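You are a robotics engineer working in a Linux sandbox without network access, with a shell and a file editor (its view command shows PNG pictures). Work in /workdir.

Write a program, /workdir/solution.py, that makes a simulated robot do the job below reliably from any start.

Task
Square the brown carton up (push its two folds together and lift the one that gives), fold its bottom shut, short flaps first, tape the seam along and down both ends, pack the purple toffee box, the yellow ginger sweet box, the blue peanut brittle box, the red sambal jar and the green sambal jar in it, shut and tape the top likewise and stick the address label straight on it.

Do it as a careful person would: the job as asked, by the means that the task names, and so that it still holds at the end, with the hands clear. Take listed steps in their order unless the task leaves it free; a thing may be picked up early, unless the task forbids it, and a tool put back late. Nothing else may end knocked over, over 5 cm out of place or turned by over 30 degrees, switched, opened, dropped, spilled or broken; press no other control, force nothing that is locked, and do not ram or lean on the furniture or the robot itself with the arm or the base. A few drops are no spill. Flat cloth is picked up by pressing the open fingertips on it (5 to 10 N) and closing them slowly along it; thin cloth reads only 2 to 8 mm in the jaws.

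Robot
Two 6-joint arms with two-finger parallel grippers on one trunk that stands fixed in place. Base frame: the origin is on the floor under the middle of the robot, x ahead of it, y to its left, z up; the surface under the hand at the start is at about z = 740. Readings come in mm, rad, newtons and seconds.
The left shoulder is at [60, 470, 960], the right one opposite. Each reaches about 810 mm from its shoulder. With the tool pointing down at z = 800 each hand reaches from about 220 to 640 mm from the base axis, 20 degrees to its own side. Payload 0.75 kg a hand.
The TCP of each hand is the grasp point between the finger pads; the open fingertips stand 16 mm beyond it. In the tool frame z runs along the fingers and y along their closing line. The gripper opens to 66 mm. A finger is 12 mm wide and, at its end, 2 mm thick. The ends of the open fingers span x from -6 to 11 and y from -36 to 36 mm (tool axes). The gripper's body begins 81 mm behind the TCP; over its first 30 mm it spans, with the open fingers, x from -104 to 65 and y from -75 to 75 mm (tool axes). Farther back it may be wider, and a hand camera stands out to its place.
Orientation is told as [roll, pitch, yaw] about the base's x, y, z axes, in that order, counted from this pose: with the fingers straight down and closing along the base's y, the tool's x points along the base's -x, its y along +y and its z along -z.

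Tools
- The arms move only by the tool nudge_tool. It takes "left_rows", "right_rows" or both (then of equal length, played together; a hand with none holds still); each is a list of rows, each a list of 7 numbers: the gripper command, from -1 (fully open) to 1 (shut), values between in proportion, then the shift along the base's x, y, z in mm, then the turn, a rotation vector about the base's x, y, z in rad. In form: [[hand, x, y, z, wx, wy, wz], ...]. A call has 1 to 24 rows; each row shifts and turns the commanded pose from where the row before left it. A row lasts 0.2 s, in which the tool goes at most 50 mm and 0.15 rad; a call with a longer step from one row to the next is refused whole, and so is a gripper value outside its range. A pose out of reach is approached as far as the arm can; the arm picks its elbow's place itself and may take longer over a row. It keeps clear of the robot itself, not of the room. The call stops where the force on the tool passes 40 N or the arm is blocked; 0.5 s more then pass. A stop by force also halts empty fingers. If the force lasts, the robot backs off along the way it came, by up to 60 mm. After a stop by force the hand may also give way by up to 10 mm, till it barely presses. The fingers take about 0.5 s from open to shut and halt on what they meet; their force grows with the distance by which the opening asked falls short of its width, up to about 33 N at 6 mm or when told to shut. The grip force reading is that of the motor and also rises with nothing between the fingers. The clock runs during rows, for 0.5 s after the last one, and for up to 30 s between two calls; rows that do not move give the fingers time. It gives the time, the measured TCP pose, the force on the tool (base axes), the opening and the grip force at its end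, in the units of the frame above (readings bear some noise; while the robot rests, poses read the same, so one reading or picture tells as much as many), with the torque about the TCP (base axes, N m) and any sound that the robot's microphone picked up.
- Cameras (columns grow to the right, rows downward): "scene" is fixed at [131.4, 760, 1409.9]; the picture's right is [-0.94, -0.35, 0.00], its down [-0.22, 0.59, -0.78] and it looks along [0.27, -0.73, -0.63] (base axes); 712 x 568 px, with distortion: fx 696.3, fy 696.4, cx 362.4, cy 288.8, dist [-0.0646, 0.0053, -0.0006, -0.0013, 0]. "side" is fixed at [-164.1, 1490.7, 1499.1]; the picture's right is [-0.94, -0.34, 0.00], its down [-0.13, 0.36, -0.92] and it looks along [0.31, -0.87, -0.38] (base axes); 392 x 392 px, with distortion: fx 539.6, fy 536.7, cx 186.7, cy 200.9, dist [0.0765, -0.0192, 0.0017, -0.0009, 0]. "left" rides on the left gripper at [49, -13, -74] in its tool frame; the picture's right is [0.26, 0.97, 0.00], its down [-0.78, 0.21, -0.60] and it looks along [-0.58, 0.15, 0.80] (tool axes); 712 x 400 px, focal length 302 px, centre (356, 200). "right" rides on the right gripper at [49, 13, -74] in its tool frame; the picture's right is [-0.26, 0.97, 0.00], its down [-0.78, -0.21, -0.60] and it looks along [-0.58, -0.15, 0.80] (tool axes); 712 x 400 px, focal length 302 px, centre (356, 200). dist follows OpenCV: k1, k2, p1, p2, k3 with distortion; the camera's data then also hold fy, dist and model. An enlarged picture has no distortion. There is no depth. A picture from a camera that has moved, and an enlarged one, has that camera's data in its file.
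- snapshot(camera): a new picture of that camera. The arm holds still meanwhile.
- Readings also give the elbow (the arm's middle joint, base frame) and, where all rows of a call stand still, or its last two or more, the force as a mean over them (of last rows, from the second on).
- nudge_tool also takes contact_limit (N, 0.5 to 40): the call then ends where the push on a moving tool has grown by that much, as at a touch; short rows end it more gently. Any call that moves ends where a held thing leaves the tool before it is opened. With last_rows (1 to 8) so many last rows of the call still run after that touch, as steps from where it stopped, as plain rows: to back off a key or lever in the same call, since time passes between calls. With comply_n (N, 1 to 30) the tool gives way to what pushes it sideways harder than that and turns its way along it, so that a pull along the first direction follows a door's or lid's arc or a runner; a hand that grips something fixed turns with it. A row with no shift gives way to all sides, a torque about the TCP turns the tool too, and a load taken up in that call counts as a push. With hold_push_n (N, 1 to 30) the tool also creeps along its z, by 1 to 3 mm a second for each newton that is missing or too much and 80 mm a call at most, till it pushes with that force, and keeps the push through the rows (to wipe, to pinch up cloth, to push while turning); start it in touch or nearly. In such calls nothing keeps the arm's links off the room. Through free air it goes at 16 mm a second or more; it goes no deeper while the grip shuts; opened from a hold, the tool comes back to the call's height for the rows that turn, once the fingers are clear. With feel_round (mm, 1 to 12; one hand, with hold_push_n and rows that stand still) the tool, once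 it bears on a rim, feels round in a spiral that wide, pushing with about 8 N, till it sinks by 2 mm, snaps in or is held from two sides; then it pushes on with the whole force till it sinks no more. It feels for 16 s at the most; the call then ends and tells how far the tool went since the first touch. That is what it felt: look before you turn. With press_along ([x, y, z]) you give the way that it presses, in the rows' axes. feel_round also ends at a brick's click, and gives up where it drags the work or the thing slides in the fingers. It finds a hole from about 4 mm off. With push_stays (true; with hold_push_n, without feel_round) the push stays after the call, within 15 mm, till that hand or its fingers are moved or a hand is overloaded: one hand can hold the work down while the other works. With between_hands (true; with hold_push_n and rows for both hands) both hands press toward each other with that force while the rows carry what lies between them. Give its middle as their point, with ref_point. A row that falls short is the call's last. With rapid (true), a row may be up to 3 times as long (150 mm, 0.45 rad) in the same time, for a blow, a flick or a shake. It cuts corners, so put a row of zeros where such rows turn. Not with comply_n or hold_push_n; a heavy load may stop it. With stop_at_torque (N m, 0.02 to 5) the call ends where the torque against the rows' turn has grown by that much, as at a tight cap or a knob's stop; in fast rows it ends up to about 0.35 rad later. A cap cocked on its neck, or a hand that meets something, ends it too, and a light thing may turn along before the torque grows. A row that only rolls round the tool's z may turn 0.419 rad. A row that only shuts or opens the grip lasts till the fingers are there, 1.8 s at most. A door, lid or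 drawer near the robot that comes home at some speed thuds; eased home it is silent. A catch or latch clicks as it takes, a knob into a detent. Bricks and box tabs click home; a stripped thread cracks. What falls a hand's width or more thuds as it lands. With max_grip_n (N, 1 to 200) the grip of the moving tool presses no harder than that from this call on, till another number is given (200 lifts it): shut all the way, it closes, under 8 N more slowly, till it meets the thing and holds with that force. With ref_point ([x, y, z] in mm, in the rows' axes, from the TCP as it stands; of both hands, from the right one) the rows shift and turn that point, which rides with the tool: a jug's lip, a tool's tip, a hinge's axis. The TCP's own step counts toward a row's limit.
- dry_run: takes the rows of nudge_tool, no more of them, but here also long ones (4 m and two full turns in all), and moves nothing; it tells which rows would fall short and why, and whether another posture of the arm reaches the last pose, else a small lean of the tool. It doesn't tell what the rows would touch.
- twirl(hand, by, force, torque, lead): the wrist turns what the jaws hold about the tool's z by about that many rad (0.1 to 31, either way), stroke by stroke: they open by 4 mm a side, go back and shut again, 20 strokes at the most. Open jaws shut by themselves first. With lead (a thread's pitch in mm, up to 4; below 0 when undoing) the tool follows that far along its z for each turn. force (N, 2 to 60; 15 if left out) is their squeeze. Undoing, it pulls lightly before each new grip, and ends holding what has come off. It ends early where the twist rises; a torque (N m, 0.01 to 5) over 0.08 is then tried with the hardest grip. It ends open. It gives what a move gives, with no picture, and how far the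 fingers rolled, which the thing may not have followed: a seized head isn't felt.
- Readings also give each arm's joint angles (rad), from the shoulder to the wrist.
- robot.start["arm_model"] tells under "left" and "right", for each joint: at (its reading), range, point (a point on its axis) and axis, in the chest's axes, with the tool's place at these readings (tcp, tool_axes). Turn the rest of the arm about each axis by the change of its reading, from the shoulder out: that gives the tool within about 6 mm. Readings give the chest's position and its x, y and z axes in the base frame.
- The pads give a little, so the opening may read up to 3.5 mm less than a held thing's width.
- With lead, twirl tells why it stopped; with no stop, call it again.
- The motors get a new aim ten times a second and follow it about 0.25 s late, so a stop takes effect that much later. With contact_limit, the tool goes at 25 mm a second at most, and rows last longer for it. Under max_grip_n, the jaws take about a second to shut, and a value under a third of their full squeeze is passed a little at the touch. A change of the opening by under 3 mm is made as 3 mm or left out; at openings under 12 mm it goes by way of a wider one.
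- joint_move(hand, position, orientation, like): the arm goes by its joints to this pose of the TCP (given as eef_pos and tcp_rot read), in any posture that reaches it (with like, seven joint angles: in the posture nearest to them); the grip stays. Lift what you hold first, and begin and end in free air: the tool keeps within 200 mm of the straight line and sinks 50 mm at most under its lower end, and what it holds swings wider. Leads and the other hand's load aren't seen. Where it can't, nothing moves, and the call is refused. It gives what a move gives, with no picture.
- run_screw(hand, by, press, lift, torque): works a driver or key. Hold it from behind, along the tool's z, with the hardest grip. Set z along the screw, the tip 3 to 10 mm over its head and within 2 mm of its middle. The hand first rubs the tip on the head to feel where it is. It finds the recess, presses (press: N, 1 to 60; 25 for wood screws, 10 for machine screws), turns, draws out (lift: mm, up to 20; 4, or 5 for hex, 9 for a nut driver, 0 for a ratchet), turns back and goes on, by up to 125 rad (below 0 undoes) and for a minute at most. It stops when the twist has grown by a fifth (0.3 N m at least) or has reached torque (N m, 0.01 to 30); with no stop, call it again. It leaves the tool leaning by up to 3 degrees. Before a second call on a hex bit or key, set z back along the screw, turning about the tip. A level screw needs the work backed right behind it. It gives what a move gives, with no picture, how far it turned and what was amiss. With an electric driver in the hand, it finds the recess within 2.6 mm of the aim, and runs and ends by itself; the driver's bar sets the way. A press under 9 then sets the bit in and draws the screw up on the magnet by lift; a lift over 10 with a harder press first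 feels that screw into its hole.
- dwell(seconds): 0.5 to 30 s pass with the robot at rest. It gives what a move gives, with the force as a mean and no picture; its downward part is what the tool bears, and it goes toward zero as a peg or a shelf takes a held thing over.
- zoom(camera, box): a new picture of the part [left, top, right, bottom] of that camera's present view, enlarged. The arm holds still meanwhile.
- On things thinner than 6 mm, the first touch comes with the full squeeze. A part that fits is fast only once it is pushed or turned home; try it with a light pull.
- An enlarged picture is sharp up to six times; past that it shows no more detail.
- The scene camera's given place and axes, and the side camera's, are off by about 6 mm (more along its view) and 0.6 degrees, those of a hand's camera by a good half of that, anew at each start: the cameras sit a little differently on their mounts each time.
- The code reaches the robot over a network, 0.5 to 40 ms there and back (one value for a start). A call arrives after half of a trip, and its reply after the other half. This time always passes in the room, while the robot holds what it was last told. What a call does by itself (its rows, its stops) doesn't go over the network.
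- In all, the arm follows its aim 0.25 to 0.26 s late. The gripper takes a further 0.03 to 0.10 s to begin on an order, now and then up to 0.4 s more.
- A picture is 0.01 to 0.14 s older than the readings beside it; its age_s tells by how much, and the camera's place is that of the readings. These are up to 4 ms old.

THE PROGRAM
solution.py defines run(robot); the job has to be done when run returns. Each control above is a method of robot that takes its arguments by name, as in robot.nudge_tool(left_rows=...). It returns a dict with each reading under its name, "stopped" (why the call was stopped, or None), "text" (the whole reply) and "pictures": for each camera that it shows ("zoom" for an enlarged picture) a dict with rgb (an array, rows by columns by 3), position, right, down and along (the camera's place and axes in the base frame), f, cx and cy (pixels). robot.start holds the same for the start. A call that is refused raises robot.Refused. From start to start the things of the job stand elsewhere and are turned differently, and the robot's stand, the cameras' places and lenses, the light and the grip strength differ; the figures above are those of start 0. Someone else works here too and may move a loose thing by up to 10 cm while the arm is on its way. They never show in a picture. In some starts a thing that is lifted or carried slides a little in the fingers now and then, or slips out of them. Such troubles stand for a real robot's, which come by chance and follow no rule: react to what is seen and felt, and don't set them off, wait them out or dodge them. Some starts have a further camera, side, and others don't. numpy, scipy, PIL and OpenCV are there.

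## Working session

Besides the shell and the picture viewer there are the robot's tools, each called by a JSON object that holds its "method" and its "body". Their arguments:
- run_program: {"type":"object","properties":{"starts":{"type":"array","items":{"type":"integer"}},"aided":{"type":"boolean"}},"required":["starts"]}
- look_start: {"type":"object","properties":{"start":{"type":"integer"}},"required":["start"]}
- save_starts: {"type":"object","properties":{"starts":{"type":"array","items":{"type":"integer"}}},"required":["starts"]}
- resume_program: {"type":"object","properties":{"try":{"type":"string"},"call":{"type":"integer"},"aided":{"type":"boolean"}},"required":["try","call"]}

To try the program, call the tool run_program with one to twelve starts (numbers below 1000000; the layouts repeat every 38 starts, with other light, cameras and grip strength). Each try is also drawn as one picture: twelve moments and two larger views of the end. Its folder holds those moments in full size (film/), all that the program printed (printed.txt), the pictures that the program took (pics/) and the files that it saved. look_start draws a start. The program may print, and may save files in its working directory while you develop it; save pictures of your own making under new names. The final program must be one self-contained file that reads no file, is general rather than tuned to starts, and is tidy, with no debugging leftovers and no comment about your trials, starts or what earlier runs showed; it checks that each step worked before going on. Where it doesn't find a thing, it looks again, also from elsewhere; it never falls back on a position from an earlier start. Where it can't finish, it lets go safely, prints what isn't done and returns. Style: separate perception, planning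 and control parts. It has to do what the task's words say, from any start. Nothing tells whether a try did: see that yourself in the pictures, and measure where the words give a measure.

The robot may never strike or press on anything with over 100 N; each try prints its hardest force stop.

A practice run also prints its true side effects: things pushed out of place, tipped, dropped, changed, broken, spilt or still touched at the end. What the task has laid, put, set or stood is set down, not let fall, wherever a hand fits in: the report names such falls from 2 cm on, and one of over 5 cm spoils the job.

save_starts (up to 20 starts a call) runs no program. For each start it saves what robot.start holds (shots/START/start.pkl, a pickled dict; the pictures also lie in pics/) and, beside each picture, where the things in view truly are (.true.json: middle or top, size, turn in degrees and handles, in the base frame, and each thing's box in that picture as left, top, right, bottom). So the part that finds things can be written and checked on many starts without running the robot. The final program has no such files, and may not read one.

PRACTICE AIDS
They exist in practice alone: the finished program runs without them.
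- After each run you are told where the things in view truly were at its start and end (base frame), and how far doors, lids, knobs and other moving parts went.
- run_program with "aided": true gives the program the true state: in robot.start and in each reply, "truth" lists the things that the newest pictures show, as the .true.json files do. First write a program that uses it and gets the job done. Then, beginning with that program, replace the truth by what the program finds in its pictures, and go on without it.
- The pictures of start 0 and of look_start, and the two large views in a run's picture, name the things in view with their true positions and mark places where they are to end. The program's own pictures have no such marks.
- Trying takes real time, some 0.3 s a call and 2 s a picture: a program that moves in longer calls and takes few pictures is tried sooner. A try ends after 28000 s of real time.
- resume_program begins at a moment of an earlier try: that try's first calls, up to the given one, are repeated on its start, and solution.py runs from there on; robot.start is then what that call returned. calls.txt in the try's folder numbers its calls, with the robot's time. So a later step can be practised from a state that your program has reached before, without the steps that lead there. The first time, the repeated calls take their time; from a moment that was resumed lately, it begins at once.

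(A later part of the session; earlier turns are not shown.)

```bash
cd /workdir; ls; wc -l src/*; cat dev/build.sh dev/r.sh dev/a.sh
```

```text
dev
pics
runs
shots
solution.py
src
start0
  195 src/10_geometry.py
  193 src/20_perception.py
  207 src/22_models.py
   89 src/24_carton.py
  178 src/30_planning.py
   73 src/32_hands.py
  243 src/40_control.py
  167 src/50_job.py
   82 src/52_square.py
   86 src/54_flaps.py
   97 src/56_tape.py
    2 src/90_steps.py
 1612 total
#!/bin/bash
cd /workdir; cat src/[0-9]*.py > dev/sol.py; python3 -c "import ast;ast.parse(open('dev/sol.py').read())"
#!/bin/bash
# r.sh "run:step ..." [until]: solution.py resumes from the saved job of the same start
cat > /workdir/solution.py <<F
import sys,os;sys.path.insert(0,'/workdir/dev')
from wrap import *
def run(robot):
    s=os.getcwd().split('_')[-1];spec=[x for x in "$1".split() if glob.glob(f'/workdir/runs/{x.split(":")[0]}_{s}')]
    main(robot,resume=spec[0].replace(':',f'_{s}:') if spec else None,until="$2" or None)
F
bash /workdir/dev/build.sh
#!/bin/bash
# a.sh [width] [run]: logs of all starts of the last run
cd /workdir; r=${2:-$(ls -d runs/* | tail -1 | cut -c6-8)}; for d in runs/${r}_*; do echo "# $d"; cut -c1-${1:-200} $d/log.txt; grep -A20 Traceback $d/printed.txt|tail -6; done
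```

```bash
cd /workdir; cat src/00* src/10_geometry.py src/30_planning.py src/32_hands.py
```

```text
"""Set up a carton, pack it, tape it and label it with two arms.

The file has five parts: geometry and kinematics, perception, planning, control and the job itself.
Lengths are in mm, angles in rad and forces in N. A pose is a pair (position, rotation matrix).
"""
import itertools
import re

import cv2
import numpy as np
from scipy.optimize import minimize
from scipy.spatial import cKDTree
from scipy.spatial.transform import Rotation

# ======================================================================================================
# Geometry and kinematics
# ======================================================================================================

DEG = np.pi / 180
X, Y, Z = np.eye(3)
TABLE = 740.0
SIDES = ("left", "right")


class Trouble(Exception):
    """A step did not work out."""


def vec(*values):
    return np.array(values, float)


def norm(v):
    return float(np.linalg.norm(v))


def unit(v):
    return np.asarray(v, float) / np.linalg.norm(v)


def flat(v):
    return vec(v[0], v[1], 0)


def at_height(p, z):
    return vec(p[0], p[1], z)


def cross(a, b):
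    return np.array([a[1] * b[2] - a[2] * b[1], a[2] * b[0] - a[0] * b[2], a[0] * b[1] - a[1] * b[0]])


def wrap(angle, period=2 * np.pi):
    return (angle + period / 2) % period - period / 2


def rot(v):
    """The matrix of a rotation vector."""
    return cv2.Rodrigues(np.asarray(v, float))[0]


def rotvec(matrix):
    return Rotation.from_matrix(matrix).as_rotvec()


def rot_y(a):
    c, s = np.cos(a), np.sin(a)
    return np.array([[c, 0, s], [0, 1, 0], [-s, 0, c]])


def rot_z(a):
    c, s = np.cos(a), np.sin(a)
    return np.array([[c, -s, 0], [s, c, 0], [0, 0, 1]])


def heading(yaw):
    return vec(np.cos(yaw), np.sin(yaw), 0)


def mix(a, b, angle):
    """The direction that is turned by the angle from a toward b."""
    return a * np.cos(angle) + b * np.sin(angle)


def frame(z, y=None, x=None):
    """Axes with the given z, and with y or x as near as can be to the one given."""
    z = unit(z)
    if y is None:
        y = cross(z, x)
    y = unit(y - z * (y @ z))
    return np.column_stack([cross(y, z), y, z])


def blend(a, b, t):
    """The pose that lies the share t of the way from a to b."""
    return a[0] + (b[0] - a[0]) * t, rot(rotvec(b[1] @ a[1].T) * t) @ a[1]


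def shifted(pose, by):
    return pose[0] + by, pose[1]


def turned(pose, matrix, about):
    return about + matrix @ (pose[0] - about), matrix @ pose[1]


def placed(point, axes, local):
    """The pose with these axes that has its own point `local` at `point`."""
    return point - axes @ local, axes


def chained(pose, local):
    """The pose that is `local` in the frame of `pose`."""
    return pose[0] + pose[1] @ local[0], pose[1] @ local[1]


def inverse(pose):
    return -pose[1].T @ pose[0], pose[1].T


def box_corners(size):
    return np.array(list(itertools.product((-0.5, 0.5), repeat=3))) * size


UPPER_ARM, FOREARM, WRIST, ELBOW_OFFSET = 305.9, 300.0, 199.8, 0.1965
JOINT_LOW = vec(-3.0, -1.76, 0.42, -3.0, -1.78, -3.0)
JOINT_HIGH = vec(3.0, 1.17, 3.03, 3.0, 2.14, 3.0)
TIP = vec(2.5, 0, 16)


class Kinematics:
    """One arm. Joint angles are as they are read; `zero` is what the true angles have beyond that."""

    def __init__(self, side):
        self.sign = 1 if side == "right" else -1
        self.shoulder = vec(60, -470 * self.sign, 960)
        self.zero = np.zeros(6)

    def chain(self, q):
        """TCP, tool axes, elbow, wrist and the six joint axes at the true angles q."""
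        base = rot_z(self.sign * q[0])
        elbow = self.shoulder + (base @ rot_y(q[1] + ELBOW_OFFSET))[:, 2] * UPPER_ARM
        fore = base @ rot_y(q[1] + q[2])
        wrist = elbow + fore[:, 2] * FOREARM
        rolled = fore @ rot_z(self.sign * q[3])
        tool = rolled @ rot_y(q[4]) @ rot_z(self.sign * q[5])
        axes = [Z * self.sign, base[:, 1], base[:, 1], fore[:, 2] * self.sign, rolled[:, 1], tool[:, 2] * self.sign]
        return wrist + tool[:, 2] * WRIST, tool, elbow, wrist, axes

    def pose(self, q):
        return self.chain(q + self.zero)[:2]

    def read_pose(self, q):
        """The pose that the robot itself reckons from these angles."""
        return self.chain(q)[:2]

    def solutions(self, pose):
        """The joint angles for a pose, with the wrist bent forward and backward; none if out of reach."""
        reach = pose[0] - pose[1][:, 2] * WRIST - self.shoulder
        d, r = norm(reach), np.hypot(*reach[:2])
        if not 30 < d < UPPER_ARM + FOREARM - 0.1:
            return []
        turn = np.arctan2(reach[1], reach[0])
        upper = np.arctan2(r, reach[2]) - np.arccos((UPPER_ARM ** 2 + d * d - FOREARM ** 2) / (2 * UPPER_ARM * d))
        fore = np.arctan2(r - UPPER_ARM * np.sin(upper), reach[2] - UPPER_ARM * np.cos(upper))
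        fore = upper + (fore - upper) % (2 * np.pi)
        m = (rot_z(turn) @ rot_y(fore)).T @ pose[1]
        return [vec(self.sign * turn, upper - ELBOW_OFFSET, fore - upper + ELBOW_OFFSET,
                    self.sign * np.arctan2(b * m[1, 2], b * m[0, 2]), b * np.arccos(np.clip(m[2, 2], -1, 1)),
                    self.sign * np.arctan2(b * m[2, 1], -b * m[2, 0])) - self.zero for b in (1, -1)]

    def nearest(self, start, pose, point=TIP):
        """Angles near `start` that bring the tool's `point` to where the pose has it, and the axes nearly."""
        q, goal = start.copy(), pose[0] + pose[1] @ point
        for _ in range(30):
            p, tool, elbow, wrist, axes = self.chain(q + self.zero)
            p = p + tool @ point
            pivots = (self.shoulder, self.shoulder, elbow, wrist, wrist, wrist)
            jacobian = np.array([np.r_[cross(a, p - o), 150 * a] for a, o in zip(axes, pivots)]).T
            miss = np.r_[goal - p, 150 * rotvec(pose[1] @ tool.T)]
            pull, normal = jacobian.T @ miss + 50 * (start - q), jacobian.T @ jacobian + 50 * np.eye(6)
            step = np.linalg.solve(normal, pull)
            held = (q <= JOINT_LOW) & (step < 0) | (q >= JOINT_HIGH) & (step > 0)
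            if held.any():
                step = np.linalg.solve(normal + np.diag(held * 1e10), pull)
            q = np.clip(q + step * min(1, 0.3 / (np.abs(step).max() + 1e-9)), JOINT_LOW, JOINT_HIGH)
            if np.abs(step).max() < 2e-4:
                break
        return q


def joint_margin(q):
    return float(np.minimum(q - JOINT_LOW, JOINT_HIGH - q).min())


# ======================================================================================================
# Planning
# ======================================================================================================

class Block:
    """An upright box that the arms keep clear of."""

    def __init__(self, centre, size, yaw=0.0):
        self.centre, self.half, self.axes = np.asarray(centre, float), np.asarray(size, float) / 2, rot_z(yaw)

    def distance(self, points):
        beyond = np.abs((points - self.centre) @ self.axes) - self.half
        return np.linalg.norm(np.maximum(beyond, 0), axis=1) + np.minimum(beyond.max(axis=1), 0)


class Cloud:
    """Points seen on something that the arms keep clear of."""

    def __init__(self, points):
        self.tree = cKDTree(points)

    def distance(self, points):
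        return self.tree.query(points)[0] - 15


TABLE_BLOCK = Block((600, 0, TABLE - 200), (1000, 3000, 400))
STAND = [Block((0, 0, 700), (260, 1200, 280)), Block((-160, 0, 1100), (200, 240, 700))]


def hand_balls(gap):
    """Balls (x, y, z, radius in the tool frame) that cover a hand whose fingers are `gap` apart."""
    finger = [(2.5, 2, 11, 6), (2.5, 5, -2, 10), (2.5, 9, -20, 13), (2.5, 14, -40, 17), (2.5, 19, -64, 21)]
    body = [(0, 56, -96, 22), (0, -56, -96, 22), (0, 22, -98, 25), (0, -22, -98, 25), (30, 0, -100, 22),
            (55, 9, -85, 17), (55, -9, -85, 17), (-50, 0, -118, 26), (-86, 0, -117, 28), (0, 0, -140, 42),
            (0, 0, -190, 46)]
    return np.array([(x, s * (y + gap / 2), z, r) for x, y, z, r in finger for s in (1, -1)] + body, float)


def hand_clearance(pose, gap, obstacles):
    balls = hand_balls(gap)
    points = pose[0] + balls[:, :3] @ pose[1].T
    return min(float((o.distance(points) - balls[:, 3]).min()) for o in obstacles)


def arm_balls(arm, q):
    """Centres and radii of balls that cover an arm and its load."""
    p, tool, elbow, wrist, _ = arm.chain(q + arm.zero)
    hand = np.vstack([hand_balls(arm.width), arm.load])
    links = [wrist + (elbow - wrist) * t for t in (0.2, 0.4, 0.6, 0.8, 1)] + [(elbow + arm.shoulder) / 2]
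    return np.vstack([p + hand[:, :3] @ tool.T, links]), np.r_[hand[:, 3], 42, 42, 44, 46, 55, 50]


def arm_clearance(arm, q, obstacles, other=None):
    """How far the arm stays from the obstacles, and from the balls of the other arm."""
    points, radii = arm_balls(arm, q)
    least = min(float((o.distance(points) - radii).min()) for o in obstacles)
    if other is not None:
        apart = np.linalg.norm(points[:, None] - other[0][None], axis=2) - radii[:, None] - other[1][None]
        least = min(least, float(apart.min()) - 10)
    return least


def joint_distance(a, b):
    return float(np.abs((a - b) * (1, 1, 0.8, 0.4, 0.5, 0.25)).max())


def plan_route(arm, goal, obstacles, other, wanted=35.0):
    """Joint waypoints that take the arm to `goal` through free air."""
    rng = np.random.default_rng(0)
    ends = [arm_clearance(arm, q, obstacles, other) for q in (arm.q, goal)]

    def free(a, b):
        for t in np.linspace(0, 1, int(joint_distance(a, b) / 0.05) + 2):
            q = a + (b - a) * t
            allowed = min(wanted, *(c - 4 + 60 * joint_distance(q, e) for c, e in zip(ends, (arm.q, goal))))
            if arm_clearance(arm, q, obstacles, other) < allowed:
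                return False
        return True

    def raised(q, by):
        return arm.nearest(q, shifted(arm.pose(q), by))

    if free(arm.q, goal):
        return [goal]
    for height in (60, 130, 200, 280):
        first, last = raised(arm.q, Z * height), raised(goal, Z * height)
        for way in ([first, goal], [last, goal], [first, last, goal]):
            if all(free(a, b) for a, b in zip([arm.q] + way, way)):
                return way
    for attempt in range(150):
        first, last = (raised(q, rng.normal(0, 50, 3) + Z * 90) for q in (arm.q, goal))
        middle = np.clip((first + last) / 2 + rng.normal(0, 0.2 + attempt / 250, 6), JOINT_LOW, JOINT_HIGH)
        way = [first, middle, last, goal]
        if all(free(a, b) for a, b in zip([arm.q] + way, way)):
            return way
    raise Trouble("no free way for an arm")


def posture_for(arm, poses, tolerance=0.12):
    """Joint angles at the first of the poses from which the arm can pass through them all, and their cost."""
    best = (None, np.inf)
    reach = poses[0][0] - poses[0][1][:, 2] * WRIST - arm.shoulder
    within = shifted(poses[0], -unit(reach) * max(0.0, norm(reach) - 590))
    for seed in arm.solutions(within):
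        q, first, cost = np.clip(seed, JOINT_LOW, JOINT_HIGH), None, 0.3 * (seed[4] < 0)
        worst = 0.0
        for pose in poses:
            q = arm.nearest(q, pose)
            first = q if first is None else first
            got = arm.pose(q)
            miss = max(norm(rotvec(got[1] @ pose[1].T)), norm(got[0] + got[1] @ TIP - pose[0] - pose[1] @ TIP) / 30)
            worst = max(worst, np.inf if miss > tolerance else 5 * miss + max(0, 0.25 - joint_margin(q))
                        + 2 * max(0, 0.3 - abs(q[4])))
        if cost + worst < best[1]:
            best = (first, cost + worst)
    return best


def best_way(arm, ways, obstacles=(), gap=66.0, wanted=12.0, tolerance=0.12):
    """Of several (cost, poses, anything), the one that suits the arm best: its poses, the rest and its first angles."""
    rated = []
    for cost, poses, extra in ways:
        clear = min(hand_clearance(pose, gap, obstacles) for pose in poses) if obstacles else wanted
        if clear > -6:
            rated.append((cost + max(0.0, wanted - clear) / 8, poses, extra))
    best = (np.inf, None)
    for cost, poses, extra in sorted(rated, key=lambda way: way[0]):
        if cost >= best[0]:
            break
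        q, strain = posture_for(arm, poses, tolerance)
        if q is not None:
            total = cost + strain + 0.1 * joint_distance(q, arm.q) + 0.2 * max(0.0, abs(q[3]) - 1.2)
            if total < best[0] and arm_clearance(arm, q, STAND) > 5:
                best = (total, (poses, extra, q))
    if best[1] is None:
        raise Trouble("no way for the hand to get there")
    return best[1]


def leaning(yaw, lean):
    """Tool axes with x toward the yaw, and the fingers leaning from straight down toward it."""
    return frame(mix(-Z, heading(yaw), lean), x=heading(yaw))


def grasp_ways(thing, leans):
    """Ways down onto a piece of goods, as (cost, [above, at], lean)."""
    grip = thing.place + Z * (44 if thing.round else 24)
    for yaw in np.arange(0, 2 * np.pi, np.pi / 8) if thing.round else (thing.yaw, thing.yaw + np.pi):
        for lean, cost in leans:
            at = grip, leaning(yaw, lean)
            yield cost, [(at_height(grip, thing.level + 108), at[1]), at], lean


def in_the_way(thing, zones):
    outline = np.array([(x, y, 0) for x in (-0.5, 0, 0.5) for y in (-0.5, 0, 0.5)]) * thing.size * (0.85 if thing.round else 1)
    return min(zone.distance(thing.place + outline @ rot_z(thing.yaw).T).min() for zone in zones)


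def parking_places(thing, place, shoulder, zones):
    """Free places (cost, point, yaw) for a piece of goods outside the zones, the best first."""
    others = [other.block() for other in place.goods if other is not thing] + [place.clutter] * (place.clutter is not None)
    places = []
    for x, y in itertools.product(np.arange(place.low[0], 640, 15), np.arange(250, place.high[1], 15)):
        point = vec(x, y, TABLE)
        radius = norm(flat(point - shoulder))
        for yaw in (0, np.pi / 2) if 230 < radius < 560 else ():
            body, jaws = (point + Z * 20 + np.array([(a, b, 0) for a in (-1, 0, 1) for b in (-1, 0, 1)]) * half @ rot_z(yaw).T
                          for half in (thing.size / 2, vec(15, 52, 0)))
            room = min((body[:, :2] - place.low).min() - 12, (place.high - body[:, :2]).min() - 12,
                       *(zone.distance(body).min() for zone in zones),
                       *(other.distance(np.vstack([body, jaws])).min() - 8 for other in others))
            if room > 0:
                crowding = sum(max(0, 32 - other.distance(body).min()) for other in others)
                places.append((max(0, 12 - room) / 12 + crowding / 12 + max(0, radius - 480) / 100
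                               + norm(point - thing.place) / 600 - min(room, 40) / 400, point, yaw))
    return sorted(places, key=lambda entry: entry[0])


class FoldHands:
    """Poses of the two hands at the folds of the flat carton; u runs from the left fold to the right one.

    The right hand leans so that its outer fingertip is `bite` lower than the inner one, which lies on the carton.
    """

    GAP = 30

    def __init__(self, left, right, blank, bite):
        self.left, self.right = left, right
        self.u = heading(BLANK_YAW + wrap(blank.yaw - BLANK_YAW, np.pi))
        self.v, self.steep = cross(Z, self.u), np.arccos(bite / self.GAP) / DEG
        left.point = vec(2.5, -2 * np.sign(self.stop(Z)[1][:, 1] @ self.u), 16)
        right.point = vec(2.5, self.GAP / 2 * np.sign(self.lifter(Z)[1][:, 1] @ self.u), 16)

    def stop(self, point, slope=52):
        return placed(point, frame(mix(self.u, -Z, slope * DEG), x=-self.v), self.left.point)

    def lifter(self, point, slope=None, lean=0):
        axes = frame(mix(-self.u, -Z, (slope or self.steep) * DEG), x=-self.v)
        return placed(point, rot(self.u * lean * DEG) @ axes, self.right.point)

    def on_arc(self, hinge, degrees, more=0):
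        return self.lifter(hinge + mix(self.u, Z, degrees * DEG) * (2 * HALF_WIDTH + more),
                           np.interp(degrees, (45, 90), (72, 83)), np.interp(degrees, (90, 135), (0, -18)))


class FlapHand:
    """Poses in which a fingertip lies on the outer face of one of the carton's upper flaps.

    `stances` tells, for some angles of the flap, how far the hand leans outward and along the hinge. With a gap,
    the flap begins between the fingers; without, the shut fingers push with their edge.
    """

    def __init__(self, arm, carton, k, gap, offset, stances, flip=1):
        self.arm, self.carton, self.k, self.gap, self.offset, self.flip = arm, carton, k, gap, offset, flip
        self.stances, self.degrees = np.transpose(stances), carton.upper[k] / DEG - 12

    def pose(self, degrees, radius=66.0, lean=None):
        hinge, onward, normal = self.carton.flap(self.k, degrees * DEG)
        _, outward, along = self.carton.side(self.k)
        usual, slant = (np.interp(degrees, self.stances[0], row) for row in self.stances[1:])
        down = -Z - outward * np.tan((usual if lean is None else lean) * DEG) - along * np.tan(slant * DEG)
        spot = hinge + onward * radius + normal * BOARD + along * self.offset
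        if self.gap:
            return placed(spot, frame(down, y=outward * self.flip), vec(2.5, self.flip * self.gap / 2, 16))
        return placed(spot, frame(down, x=-outward), vec(np.interp(degrees, (50, 100), (10, -5)), 0, 16))

    def resistance(self, degrees):
        """The force that the hand has to exert."""
        return -self.carton.flap(self.k, degrees * DEG)[2] * (3.5 if self.k in SHORT else 5.5)



class GunHand:
    """Poses of the tool that holds the tape gun."""

    BALLS = np.array([(20, 0, 29, 45), (35, 9, 29, 56), (-110, -17, 29, 22), (-145, -17, 29, 18), (100, -25, 29, 35), (141, -50, 29, 28)])

    def __init__(self, arm, seat):
        self.seat = seat
        arm.point, arm.weight = seat[0] + seat[1] @ ROLLER, 4.6
        arm.load = np.c_[seat[0] + self.BALLS[:, :3] @ seat[1].T, self.BALLS[:, 3]]

    def lying(self, gun):
        return chained((gun.place, rot_z(gun.yaw)), inverse(self.seat))

    def rolling(self, carton, along, up, degrees):
        """The roller is over the seam's line, and the gun points down, turned by `degrees` toward the far end."""
        s = carton.axes[:, 0]
        x, y = mix(-Z, s, degrees * DEG), mix(s, Z, degrees * DEG)
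        return chained(placed(carton.at(along, 0, up), np.column_stack([x, y, cross(x, y)]), ROLLER), inverse(self.seat))
cat: 'src/00*': No such file or directory
```

```bash
cd /workdir; cat src/40_control.py
```

```text
# ======================================================================================================
# Control
# ======================================================================================================

STIFFNESS = vec(62, 215, 190, 27, 60, 8) * 1000
FRICTION = vec(0.24, 0.28, 0.38, 0.2, 0.1, 0.22) * DEG
OVERTRAVEL = vec(0.04, 0.04, 0.13, 0.04, 0.04, 0.04)


class Arm(Kinematics):
    """An arm with its readings and with what it has been told. `point` is the spot of the tool that is steered."""

    def __init__(self, side):
        super().__init__(side)
        self.side, self.point = side, TIP
        self.q = self.sent = self.goal = self.last = None
        self.bias, self.sense = np.zeros(6), np.zeros(6)
        self.depth = self.effort = 0.0
        self.grip = -1.0
        self.width = self.squeeze = 0.0
        self.force = np.zeros(3)
        self.load, self.weight = np.zeros((0, 4)), 0.0

    def read(self, reply):
        self.q = np.delete(np.array(reply[self.side + "_joint angles"], float), 2)
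        self.width, self.squeeze = reply[self.side + "_grip_width"], reply[self.side + "_finger_force"]
        self.force = np.array(reply[self.side + "_contact_force"], float)

    def forget_aim(self):
        self.sent, self.goal, self.last = self.q.copy(), self.q.copy(), self.q.copy()
        self.bias, self.depth, self.effort = np.zeros(6), 0.0, 0.0

    def unload(self):
        self.load, self.weight, self.point = np.zeros((0, 4)), 0.0, TIP

    def open_to(self, gap):
        self.grip = float(np.clip(1 - gap / 33, -1, 1))

    @property
    def now(self):
        return self.pose(self.q)

    @property
    def aim(self):
        return self.pose(self.goal)

    @property
    def where(self):
        p, axes = self.now
        return p + axes @ self.point

    @property
    def miss(self):
        """From where the steered point is to where it should be."""
        p, axes = self.aim
        return p + axes @ self.point - self.where

    def command(self, q, force=np.zeros(3)):
        """The angles to ask for so that the soft joints come to q, against their friction and a force to exert."""
        p, tool, elbow, wrist, axes = self.chain(q)
        self.sense = np.clip(self.sense + (q + self.bias - self.last) / (0.35 * DEG), -1, 1)
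        self.last = q + self.bias
        sag = vec(-0.08, 0.8 - norm(flat((p + wrist) / 2 - self.shoulder)) / 250, -0.4, 0.2, 0, -0.15) * DEG
        middle = p + tool @ self.load[0, :3] if len(self.load) else p
        torques = [cross(axis, p + tool @ self.point - pivot) @ force + cross(axis, middle - pivot)[2] * self.weight
                   for axis, pivot in zip(axes, (self.shoulder, self.shoulder, elbow, wrist, wrist, wrist))]
        asked = self.last + sag + self.sense * FRICTION + torques / STIFFNESS
        return np.clip(asked, JOINT_LOW - OVERTRAVEL, JOINT_HIGH + 0.04)

    def correct(self, push=None):
        """Learns from the last move. Along a push the aim follows the tool, and the force is corrected instead."""
        goal, miss = self.goal, self.miss
        if push is not None:
            along, newtons = push
            self.depth = float(np.clip(-miss @ along, -40, 40))
            if not self.weight:
                self.effort = float(np.clip(self.effort + 0.4 * (newtons + self.force @ along), -8, 5))
            aside = miss + along * self.depth
            goal = self.nearest(goal, shifted(self.aim, along * self.depth - aside / max(1, norm(aside) / 3)), self.point)
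        elif self.force @ unit(miss + 1e-9) < -22:
            return
        self.bias = np.clip(self.bias + 0.7 * (goal - self.q), -0.1, 0.1)


class Rig:
    """Both arms. The joints are soft, so every call ends with a correction for the next one."""

    def __init__(self, robot):
        self.robot = robot
        self.left, self.right = self.arms = [Arm(side) for side in SIDES]
        self.heard = ""
        self.take(robot.start)
        for arm in self.arms:
            arm.forget_aim()
        for side in SIDES:
            self.take(robot.joint_move(hand=side, position=list(robot.start[side + "_eef_pos"]),
                                       orientation=list(robot.start[side + "_tcp_rot"])))

    def other(self, arm):
        return self.right if arm is self.left else self.left

    def take(self, reply):
        for arm in self.arms:
            arm.read(reply)
        self.heard += "".join(line for line in reply["text"].split("\n") if line.startswith("heard"))

    def wait(self, seconds):
        self.take(self.robot.dwell(seconds=seconds))

    def play(self, ways, pace, **options):
        """Takes the arms through their joint waypoints together, at `pace` mm a row at most."""
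        steps = {arm: [arm.sent] for arm in ways}
        for goals in zip(*ways.values()):
            count = max(self._row_count(arm, steps[arm][-1], q, pace) for arm, q in zip(ways, goals))
            for arm, q in zip(ways, goals):
                steps[arm] += list(np.linspace(steps[arm][-1], q, count + 1)[1:])
        for first in range(0, len(next(iter(steps.values()))) - 1, 24):
            rows = {}
            for arm in ways:
                poses = [arm.read_pose(q) for q in steps[arm][first:first + 25]]
                rows[arm.side + "_rows"] = [[arm.grip, *map(float, b[0] - a[0]), *map(float, rotvec(b[1] @ a[1].T))]
                                            for a, b in zip(poses, poses[1:])]
                arm.sent = steps[arm][first:first + 25][-1]
            reply = self.robot.nudge_tool(**rows, **options)
            self.take(reply)
            if reply["stopped"]:
                stop = re.search(r"row (\d+) .(\w+) hand.: the held thing left", reply["stopped"])
                if stop and not len(dict(zip(SIDES, self.arms))[stop[2]].load):
                    for arm in ways:
                        arm.sent = arm.q.copy()
                    return self.play({arm: steps[arm][first + int(stop[1]):] for arm in ways}, pace, **options)
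                for arm in ways:
                    arm.forget_aim()
                raise Trouble("an arm was stopped: " + reply["stopped"])

    @staticmethod
    def _row_count(arm, a, b, pace):
        poses = [arm.read_pose(q) for q in np.linspace(a, b, 9)]
        need = max(max(norm(n[0] - p[0]) / pace, norm(rotvec(n[1] @ p[1].T)) / min(0.14, pace / 200))
                   for p, n in zip(poses, poses[1:]))
        return max(1, int(np.ceil(8 * need)), int(np.ceil(np.abs(a - b).max() / 0.2)))

    def swing(self, ways, pace=46):
        """Moves through free air by joint waypoints."""
        for arm, way in ways.items():
            arm.bias, arm.depth, arm.effort, arm.goal = arm.bias * (0, 0.4, 0.4, 0, 0, 0), 0.0, 0.0, way[-1]
        self.play({arm: [arm.command(q) for q in way] for arm, way in ways.items()}, pace)
        for arm in ways:
            arm.correct()

    def follow(self, paths, pace=25, push=None, brace=None):
        """Moves the tools through poses.

        `push` maps an arm to a direction and the force to keep along it, `brace` to a force that it will have to exert.
        """
        push, brace, ways = push or {}, brace or {}, {arm: [] for arm in paths}
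        for arm, poses in paths.items():
            along, newtons = push.get(arm, (np.zeros(3), 0.0))
            if arm not in push:
                arm.depth = arm.effort = 0.0
            for pose in poses:
                arm.goal = arm.nearest(arm.goal, pose, arm.point)
                deeper = arm.nearest(arm.goal, shifted(pose, along * arm.depth), arm.point)
                ways[arm].append(arm.command(deeper, along * (newtons + arm.effort) + brace.get(arm, 0)))
        self.play(ways, pace)
        for arm in paths:
            arm.correct(push.get(arm))

    def line(self, goals, pace=25, push=None, brace=None):
        """Moves the tools straight to their poses."""
        count = max(max(norm(pose[0] - arm.aim[0]) / 40, norm(rotvec(pose[1] @ arm.aim[1].T)) / 0.25)
                    for arm, pose in goals.items())
        shares = np.linspace(0, 1, int(count) + 2)[1:]
        self.follow({arm: [blend(arm.aim, pose, t) for t in shares] for arm, pose in goals.items()}, pace, push, brace)

    def settle(self, *arms, within=2.0, tries=4):
        """Corrects until the tools are where they should be."""
        for _ in range(tries):
            off = [arm for arm in arms if norm(arm.miss) > within or np.abs(arm.goal - arm.q).max() > within / 60]
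            if not off:
                return
            self.follow({arm: [arm.aim] for arm in off})

    def press(self, push, tries=4):
        """Pushes the tools on from where they should be until they bear on something."""
        for _ in range(tries):
            before = {arm: arm.depth for arm in push}
            self.follow({arm: [arm.aim] for arm in push}, push=push)
            if all(abs(arm.depth - before[arm]) < 1.5 for arm in push):
                return

    @staticmethod
    def ease(*arms):
        """Ends the arms' pushes: their aims stay where the pushes have taken the tools."""
        for arm in arms:
            arm.goal = arm.nearest(arm.goal, shifted(arm.aim, -arm.miss), arm.point)
            arm.depth = arm.effort = 0.0

    def set_fingers(self, gaps, newtons=200):
        """Opens or shuts fingers while the tools stand still."""
        for arm, gap in gaps.items():
            arm.open_to(gap)
        self.play({arm: [arm.sent] * (2 if newtons == 200 else 5) for arm in gaps}, 25, max_grip_n=newtons)

    def go(self, arm, q, obstacles, wanted=35.0, pace=46):
        """Takes an arm round the obstacles and the other arm to these joint angles."""
        other = self.other(arm)
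        self.swing({arm: plan_route(arm, np.asarray(q, float), obstacles, arm_balls(other, other.q), wanted)}, pace)


class Eyes:
    """The cameras, with what is known of their errors."""

    def __init__(self, rig):
        self.rig, self.errors, self.gains = rig, {}, {}

    def look(self, source):
        arm = dict(zip(SIDES, self.rig.arms)).get(source)
        view = View(self.rig.robot.snapshot(camera=source)["pictures"][source], source, arm, self.gains.get(source, 1.0))
        if self.errors:
            view.place, view.axes = view.corrected(self.errors[source], arm)
        return view

    def look_all(self):
        return [self.look(source) for source in ("scene",) + SIDES]

    def calibrate(self, views):
        """Learns the errors of cameras and joints from the views and corrects these; returns points seen in them."""
        arms = dict(zip(SIDES, self.rig.arms))
        self.gains = {source: white_balance([v for v in views if v.source == source]) for source in ("scene",) + SIDES}
        for view in views:
            view.colours = sort_colours(view.rgb * self.gains[view.source])
        calibration = Calibration(views, arms)
        if calibration.agree.sum() < 200:
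            raise Trouble("the pictures have too little in common to calibrate the arms")
        self.errors = calibration.errors
        for view in views:
            view.place, view.axes = view.corrected(self.errors[view.source], arms.get(view.source))
        for side, arm in arms.items():
            arm.zero = self.errors[side][6:]
        return calibration.points
```

```bash
cd /workdir; cat src/20_perception.py src/24_carton.py
```

```text
# ======================================================================================================
# Perception
# ======================================================================================================

COLOURS = ("dark", "other", "cloth", "card", "white", "purple", "yellow", "blue", "red", "green", "orange")
DARK, OTHER, CLOTH, CARD, WHITE, PURPLE, YELLOW, BLUE, RED, GREEN, ORANGE = range(len(COLOURS))


def hues(rgb):
    """Hue in degrees, strength and value up to 255."""
    hue, strength, value = cv2.split(cv2.cvtColor(cv2.GaussianBlur(rgb.astype(np.float32), (0, 0), 0.7), cv2.COLOR_RGB2HSV))
    return hue, strength * 255, value


def white_balance(views):
    """The gains for red, green and blue that give brown card its usual colour."""
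    card = []
    for view in views:
        hue, strength, value = hues(view.rgb)
        card.append(view.rgb[(hue > 22) & (hue < 52) & (strength > 70) & (strength < 165) & (value > 80) & (value < 245)])
    card = np.vstack(card).astype(float) + 0.5
    if len(card) < 3000:
        return np.ones(3)
    return np.clip(vec(1.26, 1, 0.635) / np.median(card / card[:, 1:2], axis=0), 0.85, 1.18)


def sort_colours(rgb):
    """The colour class of each pixel. DARK is the robot or deep shade, CLOTH the table's top."""
    hue, strength, value = hues(rgb)
    bluish = (hue > 180) & (hue < 240) & (strength > 30)
    lit = bluish & (value > 110)
    usual_hue, usual = (np.median(hue[lit]), np.median(strength[lit])) if lit.sum() > 20000 else (206, 100)
    classes = [(DARK, (value < 42) | (value < 120) & (strength * value < 22 * 255)),
               (BLUE, bluish & (hue > usual_hue + 3) & (strength > usual + 15)
                & (5 * (hue - usual_hue) + strength - usual > 75)),
               (CLOTH, bluish),
               (WHITE, (strength < 42) & (value > 140)),
               (PURPLE, (hue >= 250) & (hue < 320) & (strength > 45)),
               (GREEN, (hue > 85) & (hue < 160) & (strength > 65)),
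               (YELLOW, (hue > 42) & (hue < 68) & (strength > 80)),
               (RED, ((hue > 345) | (hue < 9)) & (strength > 120)),
               (ORANGE, (hue > 22) & (hue <= 42) & (strength > 172)),
               (CARD, (hue > 23) & (hue <= 42) & (strength > 72))]
    return np.select([where for _, where in classes], [name for name, _ in classes], OTHER).astype(np.uint8)


class View:
    """A picture without distortion, and the place of its camera."""

    def __init__(self, picture, source, arm=None, gains=1.0):
        self.source, self.q = source, None if arm is None else arm.q.copy()
        self.rgb = np.ascontiguousarray(picture["rgb"], np.uint8)
        self.focal = vec(picture["f"], picture.get("fy") or picture["f"])
        self.centre = vec(picture["cx"], picture["cy"]) - 0.5
        if picture.get("dist") is not None:
            lens = np.array([[self.focal[0], 0, self.centre[0]], [0, self.focal[1], self.centre[1]], [0, 0, 1]])
            self.rgb = cv2.undistort(self.rgb, lens, np.asarray(picture["dist"], float))
        axes = np.column_stack([picture["right"], picture["down"], picture["along"]])
        self.told = np.asarray(picture["position"], float), Rotation.from_matrix(axes).as_matrix()
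        self.place, self.axes = self.told
        self.colours = sort_colours(self.rgb * gains)

    def corrected(self, errors, arm=None):
        """The camera's pose, given its errors: shift and turn on its mount, then the zeros of the arm's joints."""
        place, axes = self.told
        if arm is not None:
            read, true = arm.read_pose(self.q), arm.read_pose(self.q + errors[6:])
            change = true[1] @ read[1].T
            place, axes = true[0] + change @ (place - read[0]), change @ axes
        return place + axes @ errors[:3], axes @ rot(errors[3:6])

    def project(self, points):
        """Pixels and depths of points."""
        local = (points - self.place) @ self.axes
        return self.centre + self.focal * local[..., :2] / np.maximum(local[..., 2:], 1.0), local[..., 2]

    def colours_at(self, points):
        """The colour class that is seen toward each point; DARK outside the picture."""
        pixels, depth = self.project(points)
        size = np.array(self.colours.shape[::-1])
        inside = (depth > 30) & ((pixels >= 0) & (pixels <= size - 1)).all(axis=-1)
        pixels = np.clip(np.round(pixels), 0, size - 1).astype(int)
        return np.where(inside, self.colours[pixels[..., 1], pixels[..., 0]], DARK)

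    def outline(self, parts):
        """The part of the picture around convex solids (an array of their corners), and their mask in it."""
        local = (parts - self.place) @ self.axes
        if local[..., 2].min() < 15:
            local = [cut_at_depth(part, 15) for part in local if part[:, 2].max() > 15]
        pixels = [self.centre + self.focal * part[:, :2] / part[:, 2:] for part in local]
        every = np.vstack(pixels + [np.full((0, 2), 0.0)])
        low = np.maximum(every.min(axis=0, initial=1e4), 0).astype(int)
        high = np.minimum(every.max(axis=0, initial=-1) + 2, self.colours.shape[::-1]).astype(int)
        mask = np.zeros(np.maximum(high - low, 0)[::-1], np.uint8)
        if mask.size:
            for part in pixels:
                cv2.fillConvexPoly(mask, cv2.convexHull(((part - low) * 8).astype(np.int32)), 1, cv2.LINE_8, 3)
        return np.s_[low[1]:low[1] + mask.shape[0], low[0]:low[0] + mask.shape[1]], mask

    def sights(self, pixels):
        """Unit directions, in the camera's own axes, of pixels."""
        rays = np.c_[(pixels - self.centre) / self.focal, np.ones(len(pixels))]
        return rays / np.linalg.norm(rays, axis=1)[:, None]


def cut_at_depth(corners, depth):
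    """Corners of what is left of a convex solid beyond a depth."""
    far, near = corners[corners[:, 2] > depth][:, None], corners[corners[:, 2] <= depth][None]
    cuts = far + (near - far) * (depth - far[..., 2:]) / (near[..., 2:] - far[..., 2:])
    return np.vstack([far[:, 0], cuts.reshape(-1, 3)])


def find_features(view):
    """Pixels and descriptors of spots that can be told again, and whether each has the table's blue."""
    dark = cv2.morphologyEx((view.colours == DARK).astype(np.uint8), cv2.MORPH_OPEN, np.ones((9, 9), np.uint8))
    bright = 1 - cv2.dilate(dark, np.ones((13, 13), np.uint8))
    spots, words = cv2.SIFT_create(1500, contrastThreshold=0.012).detectAndCompute(
        cv2.cvtColor(view.rgb, cv2.COLOR_RGB2GRAY), bright)
    if len(spots) < 2:
        return np.zeros((2, 2)), np.zeros((2, 128), np.float32), np.zeros(2, bool)
    pixels = np.array([s.pt for s in spots]) - 0.25
    blue = cv2.erode((view.colours == CLOTH).astype(np.uint8), np.ones((11, 11), np.uint8))
    return pixels, np.sqrt(words / words.sum(axis=1, keepdims=True)), blue[tuple(pixels[:, ::-1].astype(int).T)] > 0


class Calibration:
    """The zeros of the joints and the errors of the camera mounts, from spots that several pictures share."""

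    SPREAD = {"left": np.r_[[3] * 3, [0.4 * DEG] * 3, [2 * DEG] * 6], "right": np.r_[[3] * 3, [0.4 * DEG] * 3, [2 * DEG] * 6],
              "scene": np.r_[[7] * 3, [0.6 * DEG] * 3]}

    def __init__(self, views, arms):
        self.views, self.arms = views, arms
        self._match()
        x = np.zeros(sum(map(len, self.SPREAD.values())))
        for scale in (20, 10, 5, 2.5, 1.5, 1):
            use = np.abs(self._misfit(x, slice(None))).max(axis=1) < 4 * scale
            for _ in range(3):
                misfit = self._misfit(x, use)
                slopes = np.column_stack([(self._misfit(x + d, use) - misfit).ravel() / 1e-3 for d in 1e-3 * np.eye(len(x))])
                weight = np.repeat(1 / (scale ** 2 + (misfit ** 2).sum(axis=1)), 2)
                x -= np.linalg.solve(slopes.T @ (slopes * weight[:, None]) + np.eye(len(x)),
                                     slopes.T @ (weight * misfit.ravel()) + x)
        self.errors = self._split(x)
        self.agree = np.abs(self._misfit(x, slice(None))).max(axis=1) < 1.5
        self.points = self._triangulate(x)

    def _match(self):
        features = [find_features(view) for view in self.views]
        pairs, sights, on_table = [], [], []
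        for i, j in itertools.combinations(range(len(self.views)), 2):
            if self.views[i].source == self.views[j].source == "scene":
                continue
            likeness = features[i][1] @ features[j][1].T
            rows, partner = np.arange(len(likeness)), likeness.argmax(axis=1)
            mutual, best = likeness.argmax(axis=0)[partner] == rows, likeness[rows, partner]
            likeness[rows, partner] = 0
            good = mutual & (1 - best < 0.64 * (1 - likeness.max(axis=1)))
            pairs += [(i, j)] * int(good.sum())
            sights.append(np.stack([self.views[i].sights(features[i][0][good]),
                                    self.views[j].sights(features[j][0][partner[good]])], axis=1))
            on_table.append(features[i][2][good] & features[j][2][partner[good]])
        self.pairs, self.sights, self.on_table = np.array(pairs), np.vstack(sights), np.concatenate(on_table)

    def _split(self, x):
        parts = np.split(x, np.cumsum([len(s) for s in self.SPREAD.values()])[:-1])
        return {name: part * spread for (name, spread), part in zip(self.SPREAD.items(), parts)}

    def _rays(self, x, use):
        errors = self._split(x)
        poses = [view.corrected(errors[view.source], self.arms.get(view.source)) for view in self.views]
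        places, axes = (np.array(part)[self.pairs[use]] for part in zip(*poses))
        return places, np.einsum("nkij,nkj->nki", axes, self.sights[use])

    def _misfit(self, x, use):
        """In about pixels: how far two rays pass each other, or how far apart they meet the table."""
        places, rays = self._rays(x, use)
        normals = np.cross((places[:, 1] - places[:, 0])[:, None], rays)
        passing = 300 * (normals[:, 0] * rays[:, 1]).sum(axis=1) / np.sqrt((normals ** 2).sum(axis=(1, 2)) + 1e-9)
        down = np.maximum(-rays[..., 2], 0.1)
        length = (places[..., 2] - TABLE) / down
        met = (places + rays * length[..., None])[..., :2]
        apart = 300 * (met[:, 1] - met[:, 0]) / np.linalg.norm(length / np.sqrt(down), axis=1)[:, None]
        return np.where(self.on_table[use, None], apart, np.c_[passing, 0 * passing])

    def _triangulate(self, x):
        places, rays = self._rays(x, self.agree & ~self.on_table)
        across = np.cross(rays[:, 0], rays[:, 1])
        sine = np.linalg.norm(across, axis=1)
        length = (np.cross(places[:, 1] - places[:, 0], rays[:, 1]) * across).sum(axis=1) / (sine ** 2 + 1e-9)
        return (places[:, 0] + rays[:, 0] * length[:, None])[(sine > 0.15) & (length > 120)]


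BOARD, HALF_LENGTH, HALF_WIDTH, HALF_HEIGHT, FLAP = 3.7, 120.0, 85.0, 50.5, 85.0
SHORT, LONG = (0, 1), (2, 3)
CARD_LIKING = liking(card=1, orange=0.3, red=0, yellow=0, purple=0, green=0, blue=-0.3, other=-0.3)


class Carton:
    """The carton as twelve boards. Its x runs along the seam and its z toward the flaps that count as upper.

    Sides 0 and 1 are the short ones at -x and +x, sides 2 and 3 the long ones at -y and +y. `corner` is the
    angle from x to the short walls. A flap's angle is 0 when it is in line with its wall and 90 degrees when shut.
    """

    def __init__(self, centre, axes, corner):
        self.centre, self.axes, self.corner = centre, axes, corner
        self.upper, self.lower = np.zeros(4), np.zeros(4)

    @property
    def yaw(self):
        return np.arctan2(self.axes[1, 0], self.axes[0, 0])

    @property
    def pose(self):
        return self.centre, self.axes

    def at(self, along, across, up):
        return self.centre + self.axes @ vec(along, across, up)

    def side(self, k):
        """The middle of a wall's inner face, its outward normal and the direction along it."""
        sign, long, short = 2 * (k % 2) - 1, self.axes[:, 0], self.axes @ heading(self.corner)
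        if k in SHORT:
            return self.centre + long * sign * HALF_LENGTH, cross(short, self.axes[:, 2]) * sign, short
        return self.centre + short * sign * HALF_WIDTH, self.axes[:, 1] * sign, long

    def flap(self, k, angle, end=1):
        """The middle of a flap's hinge, the direction to its free edge and the normal of its outer face."""
        middle, outward, _ = self.side(k)
        up = self.axes[:, 2] * end
        return middle + up * (HALF_HEIGHT - 3.5 * (k in SHORT)), mix(up, -outward, angle), mix(outward, up, angle)

    def boards(self):
        """The middles of the boards, their axes (as rows) and their sizes."""
        boards = []
        for k in range(4):
            middle, outward, along = self.side(k)
            span = 2 * (HALF_WIDTH if k in SHORT else HALF_LENGTH)
            boards.append((middle + outward * BOARD / 2, (along, self.axes[:, 2], outward), (span, 2 * HALF_HEIGHT, BOARD)))
            for end, angles in ((1, self.upper), (-1, self.lower)):
                hinge, onward, normal = self.flap(k, angles[k], end)
                boards.append((hinge + onward * FLAP / 2 + normal * BOARD / 2, (along, onward, normal),
                               (span - 12 * (k in SHORT), FLAP, BOARD)))
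        return (np.array(part) for part in zip(*boards))

    def parts(self):
        middles, axes, sizes = self.boards()
        return middles[:, None] + (box_corners(1.0)[None] * sizes[:, None]) @ axes

    def distance(self, points):
        middles, axes, sizes = self.boards()
        beyond = np.abs(np.einsum("bij,bnj->bni", axes, points[None] - middles[:, None])) - sizes[:, None] / 2
        return (np.linalg.norm(np.maximum(beyond, 0), axis=2) + np.minimum(beyond.max(axis=2), 0)).min(axis=0)

    def changed(self, shift=(0, 0, 0), turn=0.0, corner=0.0, upper=0.0, lower=0.0):
        other = Carton(self.centre + shift, rot_z(turn) @ self.axes, self.corner + corner)
        if abs(self.axes[2, 1]) > 0.9:
            other.centre = at_height(other.centre, TABLE + BOARD + HALF_WIDTH * np.sin(other.corner))
        other.upper, other.lower = self.upper + upper, self.lower + lower
        return other

    def fitted(self, views, corner=False, flaps=(), reach=12.0):
        """The carton moved on the table, and bent where that is asked for, until its outline suits the views."""
        evidence, flaps = Evidence(views, CARD_LIKING), list(flaps)

        def variant(values):
            upper, values = np.zeros(4), np.r_[values, np.zeros(5)]
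            upper[flaps] = values[3 + corner:][:len(flaps)]
            return self.changed(flat(values), values[2], values[3] * corner, upper)

        values = best_values(lambda v: evidence.score(variant(v).parts()), np.zeros(3), (reach, reach, reach / 120))
        steps = np.r_[4, 4, 0.03, [0.08] * corner, [0.15] * len(flaps)]
        if len(steps) > 3:
            values = best_values(lambda v: evidence.score(variant(v).parts()), np.r_[values, 0 * steps[3:]], steps, 5.0, 3)
        best = variant(values)
        pixels, best.share = evidence.support(best.parts())
        if pixels < 3000 or best.share < 0.85:
            raise Trouble("the carton was not seen where it should be")
        return best
```

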